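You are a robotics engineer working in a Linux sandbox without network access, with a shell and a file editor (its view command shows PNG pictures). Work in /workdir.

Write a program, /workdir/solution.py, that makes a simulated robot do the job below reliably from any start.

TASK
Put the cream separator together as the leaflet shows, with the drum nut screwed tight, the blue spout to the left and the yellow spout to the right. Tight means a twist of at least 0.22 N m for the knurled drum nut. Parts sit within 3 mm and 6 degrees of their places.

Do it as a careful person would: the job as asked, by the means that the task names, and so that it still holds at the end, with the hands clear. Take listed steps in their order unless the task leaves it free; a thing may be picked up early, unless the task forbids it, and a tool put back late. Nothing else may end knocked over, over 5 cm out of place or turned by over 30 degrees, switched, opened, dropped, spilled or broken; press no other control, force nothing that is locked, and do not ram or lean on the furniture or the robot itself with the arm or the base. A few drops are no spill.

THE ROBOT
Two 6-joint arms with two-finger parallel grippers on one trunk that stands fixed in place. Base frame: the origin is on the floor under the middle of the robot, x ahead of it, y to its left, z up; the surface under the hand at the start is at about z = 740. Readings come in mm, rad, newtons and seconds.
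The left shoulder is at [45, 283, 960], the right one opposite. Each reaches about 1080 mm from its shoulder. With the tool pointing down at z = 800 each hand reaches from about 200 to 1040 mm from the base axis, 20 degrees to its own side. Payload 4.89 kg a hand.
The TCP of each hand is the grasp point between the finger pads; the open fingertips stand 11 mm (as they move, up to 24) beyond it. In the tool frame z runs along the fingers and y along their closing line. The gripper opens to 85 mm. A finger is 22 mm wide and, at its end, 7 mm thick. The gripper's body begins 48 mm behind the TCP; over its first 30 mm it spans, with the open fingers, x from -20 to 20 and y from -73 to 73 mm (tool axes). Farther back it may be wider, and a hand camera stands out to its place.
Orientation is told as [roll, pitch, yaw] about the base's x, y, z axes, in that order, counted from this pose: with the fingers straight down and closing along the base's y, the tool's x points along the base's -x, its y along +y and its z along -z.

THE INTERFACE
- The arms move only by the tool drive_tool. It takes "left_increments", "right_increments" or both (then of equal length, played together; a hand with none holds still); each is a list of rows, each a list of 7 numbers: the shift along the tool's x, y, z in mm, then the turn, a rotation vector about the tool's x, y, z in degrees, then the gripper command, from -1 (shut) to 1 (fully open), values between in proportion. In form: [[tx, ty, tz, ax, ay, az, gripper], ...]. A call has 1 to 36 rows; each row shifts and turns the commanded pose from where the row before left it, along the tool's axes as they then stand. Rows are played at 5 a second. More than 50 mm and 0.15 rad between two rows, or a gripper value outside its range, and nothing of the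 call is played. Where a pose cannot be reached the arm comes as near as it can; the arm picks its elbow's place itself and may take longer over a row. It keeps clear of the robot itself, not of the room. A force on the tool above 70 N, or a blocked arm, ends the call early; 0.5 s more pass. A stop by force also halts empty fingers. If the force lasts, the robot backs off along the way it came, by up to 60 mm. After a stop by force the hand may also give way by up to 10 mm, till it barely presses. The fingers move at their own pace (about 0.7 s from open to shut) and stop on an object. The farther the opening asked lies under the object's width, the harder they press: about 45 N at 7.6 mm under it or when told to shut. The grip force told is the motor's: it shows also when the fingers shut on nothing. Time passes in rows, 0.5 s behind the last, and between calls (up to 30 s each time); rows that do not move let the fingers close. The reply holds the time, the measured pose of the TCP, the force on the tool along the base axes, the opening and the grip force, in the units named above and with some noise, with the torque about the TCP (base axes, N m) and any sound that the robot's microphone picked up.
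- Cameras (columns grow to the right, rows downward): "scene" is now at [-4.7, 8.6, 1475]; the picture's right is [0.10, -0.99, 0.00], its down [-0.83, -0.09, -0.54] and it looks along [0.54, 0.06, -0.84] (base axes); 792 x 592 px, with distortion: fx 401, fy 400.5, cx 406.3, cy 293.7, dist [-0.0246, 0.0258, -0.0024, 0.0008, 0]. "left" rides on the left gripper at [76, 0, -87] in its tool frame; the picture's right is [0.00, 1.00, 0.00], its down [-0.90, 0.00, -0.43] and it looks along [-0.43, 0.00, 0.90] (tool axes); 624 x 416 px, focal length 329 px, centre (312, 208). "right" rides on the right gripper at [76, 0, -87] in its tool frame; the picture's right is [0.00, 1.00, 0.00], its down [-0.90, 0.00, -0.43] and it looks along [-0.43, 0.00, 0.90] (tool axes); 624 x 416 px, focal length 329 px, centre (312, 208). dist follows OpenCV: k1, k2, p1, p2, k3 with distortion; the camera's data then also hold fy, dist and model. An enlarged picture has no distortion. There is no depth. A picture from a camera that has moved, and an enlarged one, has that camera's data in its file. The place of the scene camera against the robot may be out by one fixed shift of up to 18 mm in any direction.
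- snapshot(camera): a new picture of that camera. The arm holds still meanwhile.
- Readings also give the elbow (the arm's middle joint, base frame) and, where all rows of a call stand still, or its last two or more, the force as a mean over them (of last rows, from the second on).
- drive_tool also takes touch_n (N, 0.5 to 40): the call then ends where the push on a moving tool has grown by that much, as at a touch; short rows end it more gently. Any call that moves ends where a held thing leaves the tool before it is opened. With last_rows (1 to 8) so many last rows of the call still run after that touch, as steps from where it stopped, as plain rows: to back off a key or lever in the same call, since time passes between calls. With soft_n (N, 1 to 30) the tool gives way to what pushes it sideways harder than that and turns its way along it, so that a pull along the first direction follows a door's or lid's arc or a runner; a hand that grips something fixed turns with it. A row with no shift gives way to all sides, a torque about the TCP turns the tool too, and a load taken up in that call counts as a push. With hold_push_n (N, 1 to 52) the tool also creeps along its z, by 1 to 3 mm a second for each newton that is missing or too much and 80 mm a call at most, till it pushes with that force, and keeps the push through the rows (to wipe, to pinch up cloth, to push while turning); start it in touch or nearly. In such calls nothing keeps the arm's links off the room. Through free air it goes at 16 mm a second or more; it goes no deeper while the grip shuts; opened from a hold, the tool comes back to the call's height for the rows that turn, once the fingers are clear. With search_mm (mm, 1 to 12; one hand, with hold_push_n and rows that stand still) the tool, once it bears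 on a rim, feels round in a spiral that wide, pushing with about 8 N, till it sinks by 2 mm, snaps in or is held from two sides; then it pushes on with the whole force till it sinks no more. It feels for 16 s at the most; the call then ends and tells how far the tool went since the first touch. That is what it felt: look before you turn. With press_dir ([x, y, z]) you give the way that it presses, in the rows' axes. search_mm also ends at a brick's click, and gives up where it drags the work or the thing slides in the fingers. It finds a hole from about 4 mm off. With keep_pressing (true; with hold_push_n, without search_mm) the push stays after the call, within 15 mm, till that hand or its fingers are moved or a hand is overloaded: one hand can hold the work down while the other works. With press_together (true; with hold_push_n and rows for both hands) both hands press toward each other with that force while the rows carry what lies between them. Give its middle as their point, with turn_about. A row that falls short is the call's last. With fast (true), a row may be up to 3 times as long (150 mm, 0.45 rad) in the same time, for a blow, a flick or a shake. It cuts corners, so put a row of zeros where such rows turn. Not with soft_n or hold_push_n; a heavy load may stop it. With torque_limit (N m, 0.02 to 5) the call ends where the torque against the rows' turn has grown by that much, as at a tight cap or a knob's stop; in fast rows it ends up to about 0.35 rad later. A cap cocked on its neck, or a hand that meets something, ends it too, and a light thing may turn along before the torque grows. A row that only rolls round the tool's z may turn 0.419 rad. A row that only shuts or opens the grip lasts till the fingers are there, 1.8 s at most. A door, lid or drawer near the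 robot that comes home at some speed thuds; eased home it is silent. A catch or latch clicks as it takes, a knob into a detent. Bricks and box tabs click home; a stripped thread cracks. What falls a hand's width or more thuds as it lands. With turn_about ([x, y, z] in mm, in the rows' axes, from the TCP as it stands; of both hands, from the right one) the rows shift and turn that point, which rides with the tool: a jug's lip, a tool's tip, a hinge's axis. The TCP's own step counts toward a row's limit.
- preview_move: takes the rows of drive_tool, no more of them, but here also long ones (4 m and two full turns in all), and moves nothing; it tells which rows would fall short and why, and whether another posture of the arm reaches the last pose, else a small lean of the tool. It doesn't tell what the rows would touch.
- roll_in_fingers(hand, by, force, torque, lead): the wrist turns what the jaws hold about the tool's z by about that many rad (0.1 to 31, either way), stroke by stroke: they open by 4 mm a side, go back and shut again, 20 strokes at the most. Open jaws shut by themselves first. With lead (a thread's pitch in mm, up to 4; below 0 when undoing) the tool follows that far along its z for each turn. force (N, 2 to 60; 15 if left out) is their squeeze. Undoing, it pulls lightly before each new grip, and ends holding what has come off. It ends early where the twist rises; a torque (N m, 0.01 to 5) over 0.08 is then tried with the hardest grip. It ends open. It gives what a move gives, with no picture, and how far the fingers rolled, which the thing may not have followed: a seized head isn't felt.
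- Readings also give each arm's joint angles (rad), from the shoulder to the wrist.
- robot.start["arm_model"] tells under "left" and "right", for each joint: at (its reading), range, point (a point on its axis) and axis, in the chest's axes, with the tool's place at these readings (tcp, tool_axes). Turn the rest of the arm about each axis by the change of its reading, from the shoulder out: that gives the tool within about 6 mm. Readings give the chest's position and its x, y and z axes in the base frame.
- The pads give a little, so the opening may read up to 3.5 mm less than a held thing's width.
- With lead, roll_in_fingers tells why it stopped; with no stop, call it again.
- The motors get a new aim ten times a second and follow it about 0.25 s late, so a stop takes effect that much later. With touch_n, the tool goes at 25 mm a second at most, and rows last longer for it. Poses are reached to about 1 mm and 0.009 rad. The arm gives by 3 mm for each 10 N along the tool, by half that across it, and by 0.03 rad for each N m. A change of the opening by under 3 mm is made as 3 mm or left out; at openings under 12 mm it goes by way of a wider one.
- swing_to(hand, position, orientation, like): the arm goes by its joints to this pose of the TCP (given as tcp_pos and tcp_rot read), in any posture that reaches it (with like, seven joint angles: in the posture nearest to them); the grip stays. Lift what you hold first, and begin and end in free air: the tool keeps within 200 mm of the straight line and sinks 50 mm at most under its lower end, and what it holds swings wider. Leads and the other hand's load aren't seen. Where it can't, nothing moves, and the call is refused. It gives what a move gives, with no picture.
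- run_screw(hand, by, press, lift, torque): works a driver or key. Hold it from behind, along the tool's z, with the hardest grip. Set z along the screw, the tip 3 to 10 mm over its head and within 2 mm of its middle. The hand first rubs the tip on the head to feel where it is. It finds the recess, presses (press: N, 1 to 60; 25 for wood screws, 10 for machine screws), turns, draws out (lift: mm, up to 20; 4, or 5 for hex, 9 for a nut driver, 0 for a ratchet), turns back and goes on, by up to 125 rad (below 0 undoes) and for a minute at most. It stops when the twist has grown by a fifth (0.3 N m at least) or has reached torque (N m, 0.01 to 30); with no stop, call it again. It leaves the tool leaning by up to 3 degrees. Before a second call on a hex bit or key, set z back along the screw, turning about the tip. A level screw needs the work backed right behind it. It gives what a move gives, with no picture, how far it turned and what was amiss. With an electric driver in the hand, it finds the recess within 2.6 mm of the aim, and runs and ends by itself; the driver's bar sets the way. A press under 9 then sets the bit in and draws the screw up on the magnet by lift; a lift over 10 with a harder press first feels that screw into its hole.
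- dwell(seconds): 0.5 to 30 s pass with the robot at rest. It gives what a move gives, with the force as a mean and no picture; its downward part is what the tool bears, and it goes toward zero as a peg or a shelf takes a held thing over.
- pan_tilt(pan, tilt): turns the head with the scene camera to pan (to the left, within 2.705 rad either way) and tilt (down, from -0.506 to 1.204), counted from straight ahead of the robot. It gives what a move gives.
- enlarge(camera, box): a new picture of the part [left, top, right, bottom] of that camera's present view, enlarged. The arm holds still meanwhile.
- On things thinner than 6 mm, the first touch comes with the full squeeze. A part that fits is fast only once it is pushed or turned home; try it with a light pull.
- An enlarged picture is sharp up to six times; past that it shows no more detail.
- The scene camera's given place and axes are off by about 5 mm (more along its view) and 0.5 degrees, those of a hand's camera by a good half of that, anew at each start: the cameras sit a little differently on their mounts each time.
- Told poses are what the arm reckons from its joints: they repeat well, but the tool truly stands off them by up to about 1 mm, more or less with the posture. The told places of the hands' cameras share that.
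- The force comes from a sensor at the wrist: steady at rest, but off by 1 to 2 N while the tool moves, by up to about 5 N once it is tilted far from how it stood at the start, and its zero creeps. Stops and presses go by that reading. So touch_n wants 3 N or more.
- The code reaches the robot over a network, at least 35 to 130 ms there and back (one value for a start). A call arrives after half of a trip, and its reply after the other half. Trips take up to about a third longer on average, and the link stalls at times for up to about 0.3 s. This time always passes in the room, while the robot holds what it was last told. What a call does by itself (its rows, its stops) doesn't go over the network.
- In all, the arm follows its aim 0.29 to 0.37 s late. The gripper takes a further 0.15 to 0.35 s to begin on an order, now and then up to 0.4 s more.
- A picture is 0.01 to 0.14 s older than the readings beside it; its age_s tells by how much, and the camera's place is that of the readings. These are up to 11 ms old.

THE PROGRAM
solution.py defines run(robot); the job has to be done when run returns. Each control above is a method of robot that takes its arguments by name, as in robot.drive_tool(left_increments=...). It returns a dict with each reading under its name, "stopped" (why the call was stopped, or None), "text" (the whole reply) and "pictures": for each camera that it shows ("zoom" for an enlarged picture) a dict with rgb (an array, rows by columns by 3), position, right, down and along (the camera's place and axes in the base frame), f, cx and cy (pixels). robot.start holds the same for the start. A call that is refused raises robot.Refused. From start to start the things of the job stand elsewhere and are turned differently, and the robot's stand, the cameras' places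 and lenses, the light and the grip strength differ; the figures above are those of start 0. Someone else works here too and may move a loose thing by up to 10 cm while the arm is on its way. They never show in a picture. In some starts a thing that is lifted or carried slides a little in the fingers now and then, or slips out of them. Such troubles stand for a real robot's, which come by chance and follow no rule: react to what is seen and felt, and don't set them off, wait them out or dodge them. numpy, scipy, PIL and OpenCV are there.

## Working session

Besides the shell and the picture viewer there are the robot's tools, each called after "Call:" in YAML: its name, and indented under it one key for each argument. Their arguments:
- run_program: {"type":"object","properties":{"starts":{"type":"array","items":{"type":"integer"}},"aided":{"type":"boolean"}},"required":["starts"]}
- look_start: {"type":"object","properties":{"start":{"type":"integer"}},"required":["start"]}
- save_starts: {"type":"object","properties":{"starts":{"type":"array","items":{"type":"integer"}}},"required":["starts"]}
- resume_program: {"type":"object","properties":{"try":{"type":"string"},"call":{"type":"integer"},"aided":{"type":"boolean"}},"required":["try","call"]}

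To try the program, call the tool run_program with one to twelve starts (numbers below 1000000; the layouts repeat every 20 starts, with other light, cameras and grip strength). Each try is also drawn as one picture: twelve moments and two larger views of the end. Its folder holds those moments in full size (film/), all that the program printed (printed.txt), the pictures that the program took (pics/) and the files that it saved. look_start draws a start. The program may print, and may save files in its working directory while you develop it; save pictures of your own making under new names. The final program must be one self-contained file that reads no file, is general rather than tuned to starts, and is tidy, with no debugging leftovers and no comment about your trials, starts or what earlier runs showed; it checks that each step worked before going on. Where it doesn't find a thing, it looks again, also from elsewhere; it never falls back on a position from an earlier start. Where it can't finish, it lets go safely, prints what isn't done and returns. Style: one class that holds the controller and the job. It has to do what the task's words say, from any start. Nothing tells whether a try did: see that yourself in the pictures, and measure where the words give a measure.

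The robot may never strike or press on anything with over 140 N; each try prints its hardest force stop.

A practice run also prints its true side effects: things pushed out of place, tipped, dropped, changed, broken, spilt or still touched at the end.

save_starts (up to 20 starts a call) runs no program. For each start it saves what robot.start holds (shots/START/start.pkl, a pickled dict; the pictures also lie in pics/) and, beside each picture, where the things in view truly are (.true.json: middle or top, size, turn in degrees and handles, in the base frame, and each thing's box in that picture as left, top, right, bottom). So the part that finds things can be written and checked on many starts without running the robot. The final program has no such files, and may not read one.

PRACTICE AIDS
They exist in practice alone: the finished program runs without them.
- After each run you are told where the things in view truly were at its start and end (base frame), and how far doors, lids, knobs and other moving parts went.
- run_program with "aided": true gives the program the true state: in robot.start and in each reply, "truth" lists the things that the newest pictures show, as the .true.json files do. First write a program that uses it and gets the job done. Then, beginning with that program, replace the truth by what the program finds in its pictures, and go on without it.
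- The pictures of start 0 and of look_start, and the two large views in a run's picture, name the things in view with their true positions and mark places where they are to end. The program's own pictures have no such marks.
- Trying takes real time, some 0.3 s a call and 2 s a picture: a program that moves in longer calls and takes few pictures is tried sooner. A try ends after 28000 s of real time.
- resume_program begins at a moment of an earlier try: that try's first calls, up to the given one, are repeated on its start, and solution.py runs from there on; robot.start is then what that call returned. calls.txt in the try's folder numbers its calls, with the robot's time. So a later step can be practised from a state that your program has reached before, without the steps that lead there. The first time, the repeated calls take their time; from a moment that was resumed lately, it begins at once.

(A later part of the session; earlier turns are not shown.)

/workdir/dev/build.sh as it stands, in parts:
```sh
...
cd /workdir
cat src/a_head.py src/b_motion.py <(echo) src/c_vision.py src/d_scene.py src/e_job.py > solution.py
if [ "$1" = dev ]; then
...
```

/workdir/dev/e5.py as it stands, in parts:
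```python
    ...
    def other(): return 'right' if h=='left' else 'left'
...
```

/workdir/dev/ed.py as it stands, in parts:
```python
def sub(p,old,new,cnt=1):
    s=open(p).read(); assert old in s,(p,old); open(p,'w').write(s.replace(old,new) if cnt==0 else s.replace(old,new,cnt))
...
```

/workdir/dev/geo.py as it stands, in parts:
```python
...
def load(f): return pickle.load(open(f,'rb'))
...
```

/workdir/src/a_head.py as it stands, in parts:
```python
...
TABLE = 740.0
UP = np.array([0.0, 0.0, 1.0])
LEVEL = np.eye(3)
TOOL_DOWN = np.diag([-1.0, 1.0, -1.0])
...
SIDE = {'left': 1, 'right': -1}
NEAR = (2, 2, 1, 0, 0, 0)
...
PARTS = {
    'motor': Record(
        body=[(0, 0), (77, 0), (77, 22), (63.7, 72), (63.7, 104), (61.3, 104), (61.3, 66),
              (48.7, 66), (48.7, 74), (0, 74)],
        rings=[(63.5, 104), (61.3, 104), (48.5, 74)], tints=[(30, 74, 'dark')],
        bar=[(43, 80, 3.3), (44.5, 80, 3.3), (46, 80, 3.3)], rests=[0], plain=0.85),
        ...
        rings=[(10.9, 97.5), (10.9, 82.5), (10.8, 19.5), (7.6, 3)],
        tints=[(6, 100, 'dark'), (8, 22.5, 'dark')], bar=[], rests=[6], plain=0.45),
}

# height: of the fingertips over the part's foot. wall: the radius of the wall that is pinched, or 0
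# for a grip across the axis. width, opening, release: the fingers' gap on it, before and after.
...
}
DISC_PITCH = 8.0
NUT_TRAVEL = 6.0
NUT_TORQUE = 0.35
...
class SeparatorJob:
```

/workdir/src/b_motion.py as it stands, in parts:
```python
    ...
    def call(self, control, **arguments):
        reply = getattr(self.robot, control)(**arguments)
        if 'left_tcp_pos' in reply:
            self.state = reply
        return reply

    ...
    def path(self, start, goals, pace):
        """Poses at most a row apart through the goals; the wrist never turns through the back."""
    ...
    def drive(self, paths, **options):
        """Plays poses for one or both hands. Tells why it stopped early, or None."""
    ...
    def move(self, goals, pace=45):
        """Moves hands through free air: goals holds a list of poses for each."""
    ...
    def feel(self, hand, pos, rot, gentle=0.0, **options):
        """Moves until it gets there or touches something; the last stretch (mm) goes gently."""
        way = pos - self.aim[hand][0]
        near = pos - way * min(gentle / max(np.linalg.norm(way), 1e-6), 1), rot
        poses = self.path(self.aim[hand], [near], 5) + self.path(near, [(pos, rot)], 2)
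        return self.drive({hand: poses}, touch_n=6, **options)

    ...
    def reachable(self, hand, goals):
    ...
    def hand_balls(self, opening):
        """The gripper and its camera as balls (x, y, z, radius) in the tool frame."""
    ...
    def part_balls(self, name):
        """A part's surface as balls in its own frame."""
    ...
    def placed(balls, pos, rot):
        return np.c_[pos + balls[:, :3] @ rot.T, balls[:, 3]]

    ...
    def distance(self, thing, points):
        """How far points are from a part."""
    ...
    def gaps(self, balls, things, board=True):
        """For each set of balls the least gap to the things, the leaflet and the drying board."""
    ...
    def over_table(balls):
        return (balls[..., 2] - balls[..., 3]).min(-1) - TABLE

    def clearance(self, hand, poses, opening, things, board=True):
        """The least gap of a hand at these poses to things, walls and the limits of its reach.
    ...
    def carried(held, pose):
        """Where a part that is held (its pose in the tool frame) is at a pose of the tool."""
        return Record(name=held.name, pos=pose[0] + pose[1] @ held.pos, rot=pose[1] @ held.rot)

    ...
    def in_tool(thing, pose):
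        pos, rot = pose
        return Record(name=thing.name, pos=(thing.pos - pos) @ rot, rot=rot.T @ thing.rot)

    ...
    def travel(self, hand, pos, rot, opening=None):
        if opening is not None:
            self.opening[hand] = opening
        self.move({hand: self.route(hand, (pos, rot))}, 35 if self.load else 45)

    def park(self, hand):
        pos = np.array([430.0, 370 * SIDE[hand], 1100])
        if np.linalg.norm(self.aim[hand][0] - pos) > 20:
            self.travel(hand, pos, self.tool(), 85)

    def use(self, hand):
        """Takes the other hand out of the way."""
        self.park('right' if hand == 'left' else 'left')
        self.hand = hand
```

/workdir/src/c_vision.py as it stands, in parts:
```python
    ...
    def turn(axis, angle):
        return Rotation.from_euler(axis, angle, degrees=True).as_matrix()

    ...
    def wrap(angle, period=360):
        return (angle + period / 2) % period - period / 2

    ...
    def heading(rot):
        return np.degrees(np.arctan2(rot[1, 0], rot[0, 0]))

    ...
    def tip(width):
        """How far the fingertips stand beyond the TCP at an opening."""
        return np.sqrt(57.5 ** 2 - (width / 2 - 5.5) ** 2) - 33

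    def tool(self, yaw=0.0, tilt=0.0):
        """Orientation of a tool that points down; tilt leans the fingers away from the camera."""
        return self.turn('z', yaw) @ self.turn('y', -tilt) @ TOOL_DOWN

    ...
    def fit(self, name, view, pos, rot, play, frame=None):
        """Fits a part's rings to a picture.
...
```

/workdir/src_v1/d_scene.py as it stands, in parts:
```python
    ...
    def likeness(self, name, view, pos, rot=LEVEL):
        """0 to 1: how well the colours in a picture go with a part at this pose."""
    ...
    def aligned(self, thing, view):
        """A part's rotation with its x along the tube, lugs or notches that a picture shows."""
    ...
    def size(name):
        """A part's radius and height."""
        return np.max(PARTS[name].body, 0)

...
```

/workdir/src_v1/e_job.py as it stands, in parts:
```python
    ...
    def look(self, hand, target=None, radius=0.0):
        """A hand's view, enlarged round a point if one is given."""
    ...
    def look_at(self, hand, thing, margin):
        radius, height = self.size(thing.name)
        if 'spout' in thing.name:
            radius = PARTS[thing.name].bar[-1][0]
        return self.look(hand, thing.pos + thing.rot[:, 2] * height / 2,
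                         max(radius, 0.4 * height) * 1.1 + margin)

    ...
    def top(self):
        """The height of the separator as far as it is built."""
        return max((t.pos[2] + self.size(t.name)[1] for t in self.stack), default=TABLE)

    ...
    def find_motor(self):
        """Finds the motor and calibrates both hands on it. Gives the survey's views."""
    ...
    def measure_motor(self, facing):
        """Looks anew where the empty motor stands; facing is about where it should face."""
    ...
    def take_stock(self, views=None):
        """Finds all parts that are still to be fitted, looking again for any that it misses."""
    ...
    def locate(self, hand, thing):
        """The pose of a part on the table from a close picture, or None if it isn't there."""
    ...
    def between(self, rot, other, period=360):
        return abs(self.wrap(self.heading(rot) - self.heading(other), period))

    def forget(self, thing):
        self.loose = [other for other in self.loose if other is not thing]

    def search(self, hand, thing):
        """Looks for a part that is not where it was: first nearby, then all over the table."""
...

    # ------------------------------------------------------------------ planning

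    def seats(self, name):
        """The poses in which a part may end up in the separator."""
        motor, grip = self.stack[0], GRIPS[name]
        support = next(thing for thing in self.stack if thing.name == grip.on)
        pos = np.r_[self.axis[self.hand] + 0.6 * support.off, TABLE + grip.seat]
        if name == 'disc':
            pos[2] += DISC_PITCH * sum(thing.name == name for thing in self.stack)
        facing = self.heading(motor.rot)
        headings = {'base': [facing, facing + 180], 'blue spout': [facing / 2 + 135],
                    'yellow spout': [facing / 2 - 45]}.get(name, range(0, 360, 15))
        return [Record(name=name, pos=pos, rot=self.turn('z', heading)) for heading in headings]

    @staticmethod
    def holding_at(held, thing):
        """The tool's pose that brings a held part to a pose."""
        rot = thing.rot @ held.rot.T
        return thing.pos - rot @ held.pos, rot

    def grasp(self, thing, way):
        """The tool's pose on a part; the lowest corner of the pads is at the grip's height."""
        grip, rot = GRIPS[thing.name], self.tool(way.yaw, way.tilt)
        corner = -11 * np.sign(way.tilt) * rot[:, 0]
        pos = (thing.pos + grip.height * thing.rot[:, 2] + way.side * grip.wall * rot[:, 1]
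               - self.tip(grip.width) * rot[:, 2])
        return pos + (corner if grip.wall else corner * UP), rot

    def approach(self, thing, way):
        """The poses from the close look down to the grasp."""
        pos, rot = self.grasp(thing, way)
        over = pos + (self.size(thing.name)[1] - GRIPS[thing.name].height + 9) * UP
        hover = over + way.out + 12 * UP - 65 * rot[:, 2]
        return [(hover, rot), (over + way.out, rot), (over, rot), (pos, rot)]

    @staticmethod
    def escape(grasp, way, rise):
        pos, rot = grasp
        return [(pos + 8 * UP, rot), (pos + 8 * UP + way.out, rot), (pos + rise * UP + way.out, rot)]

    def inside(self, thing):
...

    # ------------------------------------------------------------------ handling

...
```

```bash
cd /workdir && cat > /tmp/e.py <<'E'
import sys; sys.path.insert(0,'dev')
from ed import *
between(A,"# height: of the fingertips","DISC_PITCH",'''# The usual grip. height: of the fingertips over the part's foot. wall: the radius of the wall that
# is pinched, or 0 for a grip across the axis. tilts: of the tool. width, opening, release: the
# fingers' gap on the part, before and after.
# For a part that is hemmed in or has fallen over: other grips as (wall, height, width), and leans
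# at which it may be left on the table: first those from which it rights itself, then its side.
GRIPS = {
    'base': Record(height=84, wall=0, tilts=[0], width=24, opening=46, release=42,
                   others=[(0, 45, 24), (0, 70, 24)], leans=[0, 15, 30]),
    'seal': Record(height=0.6, wall=35.6, tilts=[-45], width=5.5, opening=17, release=13,
                   others=[(35.6, 4, 5.5)], leans=[0, 15, 30, 45]),
    'disc': Record(height=20.5, wall=0, tilts=[0], width=30.5, opening=48, release=42,
                   others=[(0, 23.5, 30.5), (0, 0.5, 58)], leans=[0, 15, 30, 45, 117]),
    'parting disc': Record(height=22.5, wall=0, tilts=[0], width=30.5, opening=48, release=42,
                           others=[(0, 26, 30.5), (0, 0.5, 61.5)], leans=[0, 15, 30, 45, 117]),
    'hood': Record(height=82.5, wall=0, tilts=[0], width=34, opening=52, release=46,
                   others=[(0, 87, 34), (0, 40, 77)], leans=[0, 15, 25, 90]),
    'nut': Record(height=2, wall=0, tilts=[0], width=37.4, opening=54, release=54,
                  others=[(0, 7, 37.4)], leans=[0, 15, 30, 45]),
    'blue spout': Record(height=39, wall=62.5, tilts=[0], width=4, opening=17, release=14,
                         others=[(62.5, 46, 4), (62.5, 10, 4)], leans=[0, 15, 30, 45]),
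    'yellow spout': Record(height=19, wall=62.5, tilts=[0], width=4, opening=17, release=14,
                           others=[(62.5, 26, 4), (60, 2, 4)], leans=[0, 15, 30, 45, 60]),
    'chamber': Record(height=42, wall=0, tilts=[0, -15, 15], width=57.5, opening=74, release=70,
                      others=[(0, 50, 57.5)], leans=[0, 15, 30, 45, 123]),
    'float': Record(height=16, wall=0, tilts=[0, -12, 12], width=12.8, opening=28, release=17,
                    others=[(0, 20, 12.8), (0, 7, 44)], leans=[0, 15, 30, 45]),
    'bowl': Record(height=14, wall=0, tilts=[0], width=21, opening=38, release=34,
                   others=[(0, 21, 21), (88.5, 74, 4)], leans=[0, 15]),
    'stopper': Record(height=80, wall=0, tilts=[0], width=22, opening=42, release=38,
                      others=[(0, 90, 22), (0, 62, 11)], leans=[0]),
}

# In the finished separator. height: of the part's foot over the table. on: the part that centres
# it. shows: the least evidence in a picture that it is there.
SEATS = {
    'base': Record(height=74, on='motor', shows=0.6),
    'seal': Record(height=82, on='base', shows=0.28),
    'disc': Record(height=86.5, on='base', shows=0.5),
    'parting disc': Record(height=135, on='base', shows=0.14),
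    'hood': Record(height=88, on='base', shows=0.75),
    'nut': Record(height=180, on='base', shows=0.5),
    'blue spout': Record(height=98, on='motor', shows=0.35),
    'yellow spout': Record(height=144, on='motor', shows=0.4),
    'chamber': Record(height=170, on='motor', shows=0.35),
    'float': Record(height=201, on='chamber', shows=0.24),
    'bowl': Record(height=224, on='motor', shows=0.6),
    'stopper': Record(height=233, on='bowl', shows=0.8),
}
''')
sub(A,"rests=[6], plain=0.45","rests=[6, 0], plain=0.45")
between(E,"    # ------------------------------------------------------------------ planning",None,'''    # ------------------------------------------------------------------ planning

    def seats(self, name):
        """The poses in which a part may end up in the separator."""
        support = next(thing for thing in self.stack if thing.name == SEATS[name].on)
        pos = np.r_[self.axis[self.hand] + 0.6 * support.off, TABLE + SEATS[name].height]
        if name == 'disc':
            pos[2] += DISC_PITCH * sum(thing.name == name for thing in self.stack)
        facing = self.heading(self.stack[0].rot)
        headings = {'base': [facing, facing + 180], 'blue spout': [facing / 2 + 135],
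                    'yellow spout': [facing / 2 - 45]}.get(name, range(0, 360, 15))
        return [Record(name=name, pos=pos, rot=self.turn('z', heading)) for heading in headings]

    def astray(self, thing):
        """Whether a part sits about upright on the separator."""
        return np.linalg.norm((thing.pos - self.stack[0].pos)[:2]) < 15 and self.lean(thing.rot) < 25

    def usual_holds(self, name):
        """The grips in which a part is seated. A hold is the part's pose in the tool frame."""
        grip, holds = GRIPS[name], []
        for tilt, side in product(grip.tilts, (1, -1) if grip.wall else (0,)):
            rot = self.tool(0, tilt)
            corner = -11 * np.sign(tilt) * rot[:, 0] * (1 if grip.wall else UP)
            pos = [0, side * grip.wall, grip.height] + corner - self.tip(grip.width) * rot[:, 2]
            holds.append(Record(name=name, pos=-pos @ rot, rot=rot.T, tilt=tilt, side=side,
                                width=grip.width, opening=grip.opening, release=grip.release,
                                entry=(self.size(name)[1] - grip.height + 9) * rot[2],
                                usual=True, cost=abs(tilt) / 6))
        return holds

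    @cache
    def other_holds(self, name):
        """Grips from all sides, wherever the fingers fit round the part."""
        holds = []
        for (wall, height, width), tilt, off, depth, side in product(
                GRIPS[name].others, range(-180, 180, 15), (0, -7, 7), (11, 5), (1, -1)):
            rot, opening = self.tool(0, tilt), min(width + 16, 85)
            pos = [0, side * wall, height] - rot @ [off, 0, self.tip(width) - depth]
            hold = Record(name=name, pos=-pos @ rot, rot=rot.T, tilt=tilt, width=width,
                          side=side * np.sign(wall), opening=opening, release=opening,
                          entry=np.array([0, 0, -45.0]), usual=False,
                          cost=2 + abs(off) / 7 + (11 - depth) / 6)
            hands = [self.hand_balls(round(gap)) - [0, 0, back, 0] for gap, back in
                     ((width + 5, 0), (opening, 0), (opening, 15), (opening, 30), (opening, 45))]
            if (wall or side > 0) and all(
                    (self.distance(hold, balls[:, :3]) - balls[:, 3]).min() > 0.5 for balls in hands):
                holds.append(hold)
        return holds

    def landing(self, hold):
        """The least lean at which a part in a hold can be left on the table, and the tool's tilt."""
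        for lean, sense in product(GRIPS[hold.name].leans, (1, -1)):
            tilt = self.wrap(hold.tilt - lean * sense * (np.sign(hold.tilt) or 1))
            if -80 <= tilt <= 50:
                part = self.carried(hold, (TABLE * UP, self.tool(0, tilt)))
                body = self.part_balls(hold.name)
                sink = self.over_table(self.placed(body[body[:, 3] == 0], part.pos, part.rot))
                balls = np.vstack([self.placed(self.hand_balls(round(gap)), (TABLE - sink) * UP,
                                               self.tool(0, tilt))
                                   for gap in (hold.width, hold.opening)])
                if self.over_table(balls) > 0.3 and self.over_table(balls[balls[:, 3] > 12]) > 7:
                    return lean, tilt
        return None

    @staticmethod
    def holding_at(held, thing):
        """The tool's pose that brings a held part to a pose."""
        rot = thing.rot @ held.rot.T
        return thing.pos - rot @ held.pos, rot

    def ways(self, thing, holds):
        """All ways to take a part in these holds, the plainest first."""
        axis, ways = thing.rot[:, 2], []
        frame = (self.turn('z', np.degrees(np.arctan2(axis[1], axis[0])))
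                 @ self.turn('y', self.lean(thing.rot)))
        away = np.r_[(thing.pos - self.stack[0].pos)[:2], 0]
        away /= max(np.linalg.norm(away), 1)
        for spin in range(0, 360, 15):
            turned = frame @ self.turn('z', spin)
            for hold in holds:
                rot = turned @ hold.rot.T
                lean, wall = self.lean(rot @ TOOL_DOWN), hold.side * rot[:, 1]
                on_tube = 'spout' in thing.name and wall @ thing.rot[:, 0] > 0.88
                if lean > 65 or abs(self.yaw(rot)) > 136 or on_tube:
                    continue
                cost = hold.cost + abs(self.yaw(rot)) / 60 + (lean / 25) ** 2 + 6 * abs(rot[2, 1])
                if thing.name == 'seal' and self.astray(thing):
                    # A seal that has caught on the base's step can be pinched only on its high side.
                    cost -= 200 * wall[2]
                ways += [Record(hold=hold, rot=rot, out=away * out, cost=cost + out / 15, room={})
                         for out in ((0, 25, 55) if hold.usual else (0,))]
        return sorted(ways, key=lambda way: way.cost)

    def approach(self, thing, way):
        """The tool's poses from the close look down to the grasp."""
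        axis = way.rot @ way.hold.rot[:, 2]
        rot = Rotation.from_rotvec(np.cross(axis, thing.rot[:, 2])).as_matrix() @ way.rot
        pos = thing.pos - rot @ way.hold.pos
        over = pos + rot @ way.hold.entry
        hover = over + way.out + 12 * UP - (65 if way.hold.usual else 35) * rot[:, 2]
        return [(hover, rot), (over + way.out, rot), (over, rot), (pos, rot)]

    @staticmethod
    def escape(grasp, way, rise):
        pos, rot = grasp
        return [(pos + 8 * UP, rot), (pos + 8 * UP + way.out, rot), (pos + rise * UP + way.out, rot)]

    def room(self, hand, thing, way):
        """The least gap to anything else while a part is taken in this way."""
        hold, poses = way.hold, self.approach(thing, way)
        others = [other for other in self.loose if other is not thing]
        others += [] if hold.usual and self.astray(thing) else self.stack
        board = self.bottom(thing) < TABLE + 3
        gap = self.clearance(hand, poses[-1:], hold.width, others, board)
        if gap > 0:
            down = self.path(poses[0], poses, 20)
            gap = min(gap, self.clearance(hand, down, hold.opening, others, board))
        if gap > 0:
            up = poses[-1:] + self.path(poses[-1], self.escape(poses[-1], way, 150), 12)
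            lifted = self.gaps(self.sweep(hand, up, hold.width, self.in_tool(thing, poses[-1])),
                               others, board)
            # A part that lies against another one may stay that close to it.
            gap = gap if lifted.min() > lifted[0] - 2 else min(gap, lifted.min() + 3)
        return gap

    def onto_seat(self, hand, held, hold, yaw):
        """The handiest pose of the tool that seats a held part, or None."""
        poses = [self.holding_at(held, seat) for seat in self.seats(held.name)]
        others = [thing for thing in self.loose if not self.astray(thing)]
        others += [] if hold.usual else self.stack
        for pose in sorted(poses, key=lambda pose: abs(self.yaw(pose[1]) - yaw / 2)):
            if abs(self.yaw(pose[1])) < 140 and self.clearance(hand, [pose], 50, others) > 5:
                return pose
        return None

    def onto_table(self, hand, held, hold, yaw):
        """A pose of the tool that leaves a held part on a free spot of the table, or None."""
        front, _, right, left = self.edges_of_table
        spots = np.array([(x, y, TABLE + 10, 0) for x in np.arange(front + 110, 660, 20)
                          for y in np.arange(right + 150, left - 150, 20)])
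        others = self.stack + self.loose
        free = self.gaps(spots[:, None], others) - max(self.size(held.name))
        merit = (np.minimum(free, 55) - 0.04 * abs(spots[:, 1] - 260 * SIDE[hand])
                 - 0.08 * abs(spots[:, 0] - 470))
        yaws = sorted(range(-135, 136, 15), key=lambda option: abs(option - yaw))
        for spot, option in product(spots[np.argsort(-merit)[:45:3], :3], yaws):
            rot = self.tool(option, self.landing(hold)[1])
            part = self.carried(held, (spot, rot))
            pos = 2 * spot - self.middle(part)
            pos[2] = spot[2] + TABLE - self.bottom(part)
            poses = [(pos, rot), (pos + rot @ hold.entry, rot), (pos + 60 * UP, rot)]
            if (self.clearance(hand, poses, hold.opening, others) > 6
                    and self.gaps(self.sweep(hand, poses[::2], hold.width, held), others).min() > 8):
                return pos, rot
        return None

    def plan(self, thing, holds, onto):
        """Chooses a way to take a part so that it gets onto its target, and frees a hand for it."""
        divide = 40 - 90 * SIDE.get(self.hand, 0)
        hands = sorted(SIDE, key=lambda hand: SIDE[hand] * (divide - thing.pos[1]))
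        ways, tries = self.ways(thing, holds), 0
        for margin, hand, way in product((14, 7, 2), hands, ways):
            if hand not in way.room:
                way.room[hand] = self.room(hand, thing, way)
            if way.room[hand] < margin:
                continue
            way.room[hand], tries = -1, tries + 1
            poses = self.approach(thing, way)
            release = onto(hand, self.in_tool(thing, poses[-1]), way.hold, self.yaw(way.rot))
            if release is not None:
                self.use(hand)
                high = [(pos + 130 * UP, rot) for pos, rot in (poses[-1], release)]
                if self.reachable(hand, high[:1] + poses + high + [release]):
                    return way
            if tries > 80:
                break
        return None

    def plan_seating(self, thing):
        """A way to take a part straight to its seat, or None."""
        holds = self.usual_holds(thing.name) if self.lean(thing.rot) < 25 else []
        if thing.name == 'stopper':
            holds += [hold for hold in self.other_holds('stopper') if abs(hold.tilt) <= 60]
        return self.plan(thing, holds, self.onto_seat)

    def plan_shift(self, thing):
        """A way to move a part to a free spot that leaves it more upright, or None."""
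        holds = []
        for hold in self.usual_holds(thing.name) + self.other_holds(thing.name):
            landing = self.landing(hold)
            if landing and landing[0] < max(self.lean(thing.rot) - 25, 1):
                extra = min(landing[0], 70) / 8 + (landing[1] / 40) ** 2
                holds.append(Record(**{**vars(hold), 'cost': hold.cost + extra}))
        return self.plan(thing, holds, self.onto_table)

    # ------------------------------------------------------------------ handling

    def holding(self):
        width = self.hold.width
        return abs(self.state[self.hand + '_width'] - width) < min(3.5, width / 2)

    def take(self, name):
        """Picks a part up to seat it; where needed it first rights it or makes room for it."""
        for _ in range(10):
            things = sorted((thing for thing in self.loose if thing.name == name),
                            key=lambda thing: np.linalg.norm((thing.pos - self.stack[0].pos)[:2]))
            if not things:
                raise RuntimeError(f'the {name} was not found')
            nearest = sorted(self.loose, key=lambda other: self.distance(other, self.middle(things[0])))
            blocking = [other for other in nearest if other.name != name][:2]
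            options = ([(thing, self.plan_seating) for thing in things]
                       + [(thing, self.plan_shift) for thing in things + blocking])
            for thing, planner in options:
                way = planner(thing)
                if way:
                    break
            else:
                raise RuntimeError(f'there is no room to take the {name}')
            if self.pick(thing, way):
                if planner == self.plan_seating:
                    return
                self.set_down()
        raise RuntimeError(f'the {name} could not be gripped')

    def pick(self, thing, way):
        """Looks at a part from close by and lifts it. If that fails, it finds out where it is."""
        hand = self.hand
        self.travel(hand, *self.approach(thing, way)[0], way.hold.opening)
        seen = self.locate(thing)
        if seen is None:
            self.search(thing)
            return False
        changed = np.linalg.norm(seen.pos - thing.pos) > 7
        thing.pos, thing.rot = seen.pos, seen.rot
        if changed:
            return False
        if not self.clasp(thing, way):
            self.search(thing)
            return False
        self.forget(thing)
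        if thing.name == 'nut' and self.astray(thing):
            self.unscrew()
        self.move({hand: self.escape(self.aim[hand], way, 25)}, 15)
        return True

    def clasp(self, thing, way):
        """Goes down on a part and grips it; comes back up if it isn't between the fingers."""
        hand, poses = self.hand, self.approach(thing, way)
        pos, rot = poses[-1]
        self.hold = way.hold
        self.move({hand: poses[1:3]}, 30)
        touched = self.feel(hand, pos, rot, gentle=6)
        if self.pose(hand)[0][2] < pos[2] + 2.5:
            if touched:
                self.move({hand: [(self.aim[hand][0] + 0.7 * UP, rot)]})
            held = self.in_tool(thing, self.pose(hand))
            if self.gauge(held, NEAR).match > 0.35:
                self.grip(hand, 0)
                if self.holding():
                    held.pos[1] = way.hold.pos[1]
                    self.load = held
                    return True
                self.grip(hand, way.hold.opening)
        self.move({hand: poses[2::-1]}, 30)
        return False

    def gauge(self, held, *plays):
        """A part's pose in the tool frame from a picture, by the first play that explains it."""
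        view = self.look_at(self.carried(held, self.pose(self.hand)), 8)
        thing = self.carried(held, view.tool)
        tips = view.tool[0] + self.tip(self.hold.width) * view.tool[1][:, 2], view.tool[1]
        best = None
        for play in plays:
            seen = self.fit(held.name, [view], thing.pos, thing.rot, play, tips, not self.hold.usual)
            best = seen if best is None or seen.match > best.match + 0.08 else best
            if best.match > 0.7:
                break
        return Record(**vars(self.in_tool(best, view.tool)), match=best.match)

    def lower(self):
        """Carries the held part over the separator and feels it down onto its seat."""
        hand, name, hold = self.hand, self.load.name, self.hold
        firm = (1, 0.6, 1, 0, 0, 0) if hold.usual and not hold.side else (1.5, 1, 1.5, 2.5, 2.5, 2)
        rise = self.top() + 16 - self.seats(name)[0].pos[2]
        release = self.onto_seat(hand, self.load, hold, self.yaw(self.aim[hand][1]))
        if release is None:
            raise RuntimeError(f'there is no room to seat the {name}')
        pos, rot = release
        self.travel(hand, pos + rise * UP, rot)
        for _ in range(3):
            held = self.gauge(self.load, firm, np.add(firm, (2, 0, 3, 1, 4, 0)))
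            if not self.holding() or held.match < 0.3:
                raise RuntimeError(f'the {name} has slipped')
            self.load = held
            pos, rot = min((self.holding_at(held, seat) for seat in self.seats(name)),
                           key=lambda pose: abs(self.yaw(pose[1]) - self.yaw(rot)))
            self.move({hand: [(pos + (rise - 8) * UP, rot)]})
            # The palm meets the spindle before the lowest discs are down; they slide the rest.
            end = max(pos[2], self.top() - 48) if name == 'disc' else pos[2]
            touched = self.feel(hand, np.r_[pos[:2], end - 7], rot, gentle=16,
                                soft_n=2.5 + self.lean(rot @ TOOL_DOWN) / 8)
            spare = {'seal': 7, 'nut': NUT_TRAVEL + 2}.get(name, 3)
            if not self.holding() or touched and self.pose(hand)[0][2] < end + spare:
                return
            self.move({hand: [(pos + rise * UP, rot)]}, 15)
        raise RuntimeError(f'the {name} does not go onto its seat')

    def roll(self, **arguments):
        stopped = self.call('roll_in_fingers', hand=self.hand, force=15, **arguments)['stopped']
        self.aim[self.hand] = self.pose(self.hand)
        return stopped or ''

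    def tighten(self):
        """Screws the nut down until it resists with the torque asked."""
        for _ in range(4):
            stopped = self.roll(by=9.0, torque=NUT_TORQUE, lead=2.0)
            if stopped:
                break
        self.tight = 'torque asked' in stopped

    def unscrew(self):
        self.tight = False
        self.roll(by=-25.0, lead=-2.0)
        if not self.holding():
            raise RuntimeError('the nut does not come off')

    def let_go(self):
        """Opens the fingers and draws them out and up."""
        hand, part = self.hand, self.carried(self.load, self.aim[self.hand])
        self.load = None
        self.grip(hand, self.hold.release)
        pos, rot = self.aim[hand]
        out = rot @ self.hold.entry
        slow = self.path(self.aim[hand], [(pos + out * 10 / np.linalg.norm(out), rot)], 5)
        pos = pos + out
        height = max(self.top(), part.pos[2] + max(self.size(part.name)), pos[2] - 20) + 40
        self.move({hand: slow + [(pos, rot), (np.r_[pos[:2], height], rot)]}, 25)

    def set_down(self):
        """Leaves the held part on a free spot of the table."""
        hand = self.hand
        release = self.onto_table(hand, self.load, self.hold, self.yaw(self.aim[hand][1]))
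        if release is None:
            raise RuntimeError(f'there is no room to put the {self.load.name} down')
        pos, rot = release
        self.travel(hand, pos + 25 * UP, rot)
        self.feel(hand, pos - 6 * UP, rot, gentle=16)
        part = self.carried(self.load, self.pose(hand))
        self.let_go()
        if self.lean(part.rot) < 70:
            part.pos[2], part.rot = TABLE, self.turn('z', self.heading(part.rot))
        self.loose.append(part)

    def empty_hand(self):
        """Ends a grip safely, wherever it stands."""
        if self.load and self.holding():
            try:
                if not self.landing(self.hold):
                    raise RuntimeError(f'the {self.load.name} cannot be stood on the table')
                self.set_down()
            except RuntimeError:
                if self.load and self.holding():
                    pos, rot = self.aim[self.hand]
                    self.feel(self.hand, np.r_[pos[:2], TABLE], rot)
        if self.load:
            self.let_go()

    # ------------------------------------------------------------------ checking

    def inspect(self, name, yaw):
        """A part's pose on the separator from a picture taken above it, or None if it is not there."""
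        seat = self.seats(name)[0]
        radius, height = self.size(name)
        above = max(self.top(), seat.pos[2] + height) + 40 + 1.1 * radius
        self.travel(self.hand, np.r_[seat.pos[:2], above], self.tool(yaw), 85)
        view = self.look_at(seat, 12)
        least, close = SEATS[name].shows, (1.5, 1.5, 1.5, 1.5, 1.5, 0)
        if name == self.stack[-1].name:
            least = max(least, self.fit(name, [view], seat.pos - DISC_PITCH * UP, LEVEL, close).match)
        for rise, play in ((0, close), (4, (4, 4, 5, 4, 4, 0))):
            seen = self.fit(name, [view], seat.pos + rise * UP, seat.rot, play)
            steel = PARTS[name].tints[0][2] == 'steel'
            if seen.match * (1 if steel else self.likeness(name, view, seen.pos, seen.rot)) > least:
                break
        else:
            return None
        askew = 0
        if PARTS[name].bar:
            rot = self.aligned(seen, view)
            seen.rot = seen.rot if rot is None else rot
            askew = 90 if rot is None else self.between(rot, seat.rot, 180 if name == 'base' else 360)
        off, seen.off = seen.pos - seat.pos, seen.pos[:2] - self.axis[self.hand]
        seen.seated = (np.hypot(*off[:2]) < (5 if name == 'float' else 2.7) and abs(off[2]) < 2.7
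                       and askew < 3.5 and (name != 'nut' or self.tight)
                       and self.lean(seen.rot) < (1.5 if name == 'seal' else 3.5))
        return seen

    def confirm(self, name):
        """Looks for a part on its seat, also from other sides, and notes it if it is there."""
        first = 0 if 'spout' in name else np.clip(self.yaw(self.aim[self.hand][1]), -45, 45)
        sightings = []
        for yaw in (first, first + 70, first - 70):
            seen = self.inspect(name, yaw)
            if seen and seen.seated:
                seen.pos[2] = self.seats(name)[0].pos[2]
                self.stack.append(seen)
                return True
            sightings += [seen] if seen else []
        if len(sightings) > 1:
            self.loose.append(max(sightings, key=lambda seen: seen.match))
        return False

    # ------------------------------------------------------------------ the job

    def face_motor(self):
        """Turns the motor's label to the front, pushing its lugs round with open fingers."""
        hand, motor = self.hand, self.stack[0]
        for _ in range(5):
            facing = self.heading(motor.rot)
            angle = self.wrap(-90 - facing)
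            if abs(angle) < 3.5:
                return
            sense = np.sign(angle)
            sweep = angle + 17 * sense
            first = self.wrap(facing + 90 - 35 * sense + sweep / 2, 180) - sweep / 2
            pos = motor.pos + (SEATS['base'].height + 0.7 + self.tip(73)) * UP
            self.travel(hand, pos + 50 * UP, self.tool(first), 73)
            self.feel(hand, pos, self.tool(first), gentle=8)
            seen = self.fit('motor', [self.look(hand)], motor.pos, LEVEL, (1.5, 1.5, 1, 0, 0, 0))
            if seen.match > 0.3 and self.pose(hand)[0][2] < pos[2] + 3:
                pos = np.r_[pos[:2], self.aim[hand][0][2]]
                yaws = np.r_[np.linspace(first, first + sweep, int(abs(sweep) / 5) + 2),
                             first + sweep - 5 * sense * np.arange(4)]
                self.drive({hand: [(pos, self.tool(yaw)) for yaw in yaws]})
                facing += angle
            self.move({hand: [(pos + 50 * UP, self.aim[hand][1])]}, 20)
            self.measure_motor(facing)
        raise RuntimeError('the motor could not be turned to the front')

    def install(self, name):
        """Fits a part and checks that it sits in its place."""
        self.take(name)
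        self.lower()
        if name == 'nut':
            self.tighten()
        self.let_go()
        if not self.confirm(name):
            raise RuntimeError(f'the {name} is not on its seat')

    def recover(self):
        """After a mishap, finds out anew where the parts are and how far the separator stands."""
        self.empty_hand()
        built = len(self.stack)
        self.take_stock()
        if len(self.stack) > built or any(map(self.astray, self.loose)):
            return
        if built == 1:
            self.measure_motor(self.heading(self.stack[0].rot))
            self.face_motor()
        elif not self.confirm(self.stack.pop().name):
            self.take_stock()

    def build(self):
        """Fits all parts in the leaflet's order; what goes wrong is put right and tried again."""
        self.take_stock(self.find_motor())
        self.face_motor()
        mishaps = []
        while self.to_fit():
            try:
                if mishaps and not mishaps[-1].mended:
                    self.recover()
                    mishaps[-1].mended = True
                else:
                    self.install(self.to_fit()[0])
            except RuntimeError as error:
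                print(f'Trouble: {error}.')
                mishaps.append(Record(step=len(self.stack), mended=False))
                if len(mishaps) > 12 or sum(m.step == len(self.stack) for m in mishaps) > 4:
                    raise

    def assemble(self):
        try:
            self.build()
            print('The separator is assembled.')
        except (RuntimeError, self.robot.Refused) as error:
            print(f'Stopped: {error}. Not fitted: {", ".join(self.to_fit())}.')
        try:
            self.empty_hand()
            for hand in SIDE:
                self.park(hand)
        except (RuntimeError, self.robot.Refused) as error:
            print(f'The hands could not be drawn back: {error}.')


def run(robot):
    SeparatorJob(robot).assemble()
''')
E
python3 /tmp/e.py && mv src/e_job.py /tmp/all.py && python3 - <<'E'
s=open('/tmp/all.py').read()
i=s.index("    # ------------------------------------------------------------------ planning"); k=s.index("    # ------------------------------------------------------------------ handling")
open('/workdir/src/e_look.py','w').write(s[:i]); open('/workdir/src/f_plan.py','w').write(s[i:k]); open('/workdir/src/g_job.py','w').write(s[k:])
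E
cd /workdir; sed -i "s/^A,B,C,D,E=.*/A,B,C,D,E,F,G=('\/workdir\/src\/'+f for f in('a_head.py','b_motion.py','c_vision.py','d_scene.py','e_look.py','f_plan.py','g_job.py'))/" dev/ed.py; sed -i 's#src/e_job.py#src/e_look.py src/f_plan.py src/g_job.py#' dev/build.sh; ls runs/*/v001_survey_.pkl; python3 -c "
import pickle;p=pickle.load(open('runs/019_start8/v001_survey_.pkl','rb'));print(p['truth'][:3],len(p['truth']))"; cat dev/t7.py | head -20
```

```text
runs/014_start0/v001_survey_.pkl
runs/015_start0/v001_survey_.pkl
runs/018_start0/v001_survey_.pkl
runs/018_start2/v001_survey_.pkl
runs/018_start7/v001_survey_.pkl
runs/019_start1/v001_survey_.pkl
runs/019_start3/v001_survey_.pkl
runs/019_start4/v001_survey_.pkl
runs/019_start5/v001_survey_.pkl
runs/019_start6/v001_survey_.pkl
runs/019_start8/v001_survey_.pkl
runs/021_start0/v001_survey_.pkl
runs/021_start5/v001_survey_.pkl
runs/022_start0/v001_survey_.pkl
runs/022_start5/v001_survey_.pkl
[{'name': 'separator motor', 'centre': [509.0, -9.0, 792.0], 'size': [156.0, 156.0, 104.0], 'yaw': 88.0, 'tilt': 0, 'foot_top_z': [740.0, 844.0]}, {'name': 'drum base', 'centre': [341.0, -187.0, 799.0], 'size': [94.0, 94.0, 119.0], 'yaw': 88.0, 'tilt': 0, 'foot_top_z': [740.0, 859.0]}, {'name': 'rubber seal', 'centre': [341.0, 99.0, 759.0], 'size': [78.0, 78.0, 6.0], 'yaw': -87.0, 'tilt': 0, 'foot_top_z': [756.0, 762.0]}] 16
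from vlib import *
NM={'separator motor':'motor','drum base':'base','rubber seal':'seal','cone disc':'disc','parting disc':'parting disc','drum hood':'hood','skim milk spout':'blue spout','cream spout':'yellow spout','float chamber':'chamber','float':'float','milk bowl':'bowl','milk stopper':'stopper','knurled drum nut':'nut'}
def truth(V):
    out=[]
    for v in V:
        for t in v.p['truth']:
            if t['name'] in NM:
                c=np.array(t['centre'][:2],float)
                if 'spout' in t['name']: a=np.radians(t['yaw']); c-=29*np.array([np.cos(a),np.sin(a)])
                if not any(np.linalg.norm(c-o[1])<5 for o in out): out.append((NM[t['name']],c,t['yaw']))
    return out
PROBE={'motor':(30,74),'base':(40,8),'seal':(35.7,6),'disc':(22,10),'parting disc':(23,11),'hood':(28,65),'nut':(15,13),'blue spout':(36,54),'yellow spout':(36,30),'chamber':(46,19),'float':(14,14),'bowl':(55,21),'stopper':(5,100)}
def tint(j,n,v,p):
    P=j.circle(*PROBE[n],np.arange(0,360,10.))[None]; c=j.sample(v,p+P)[0][j.exposed(n,P+[0,0,1],v.origin-p)[0]]
    c=c[np.isfinite(c[:,0])]
    if len(c)<5: return np.zeros(3)
    return np.log((np.median(c,0)+5)/(v.cloth+5))
if __name__=='__main__':
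  cal=pickle.load(open('cal1.pkl','rb'))
  import sys
```

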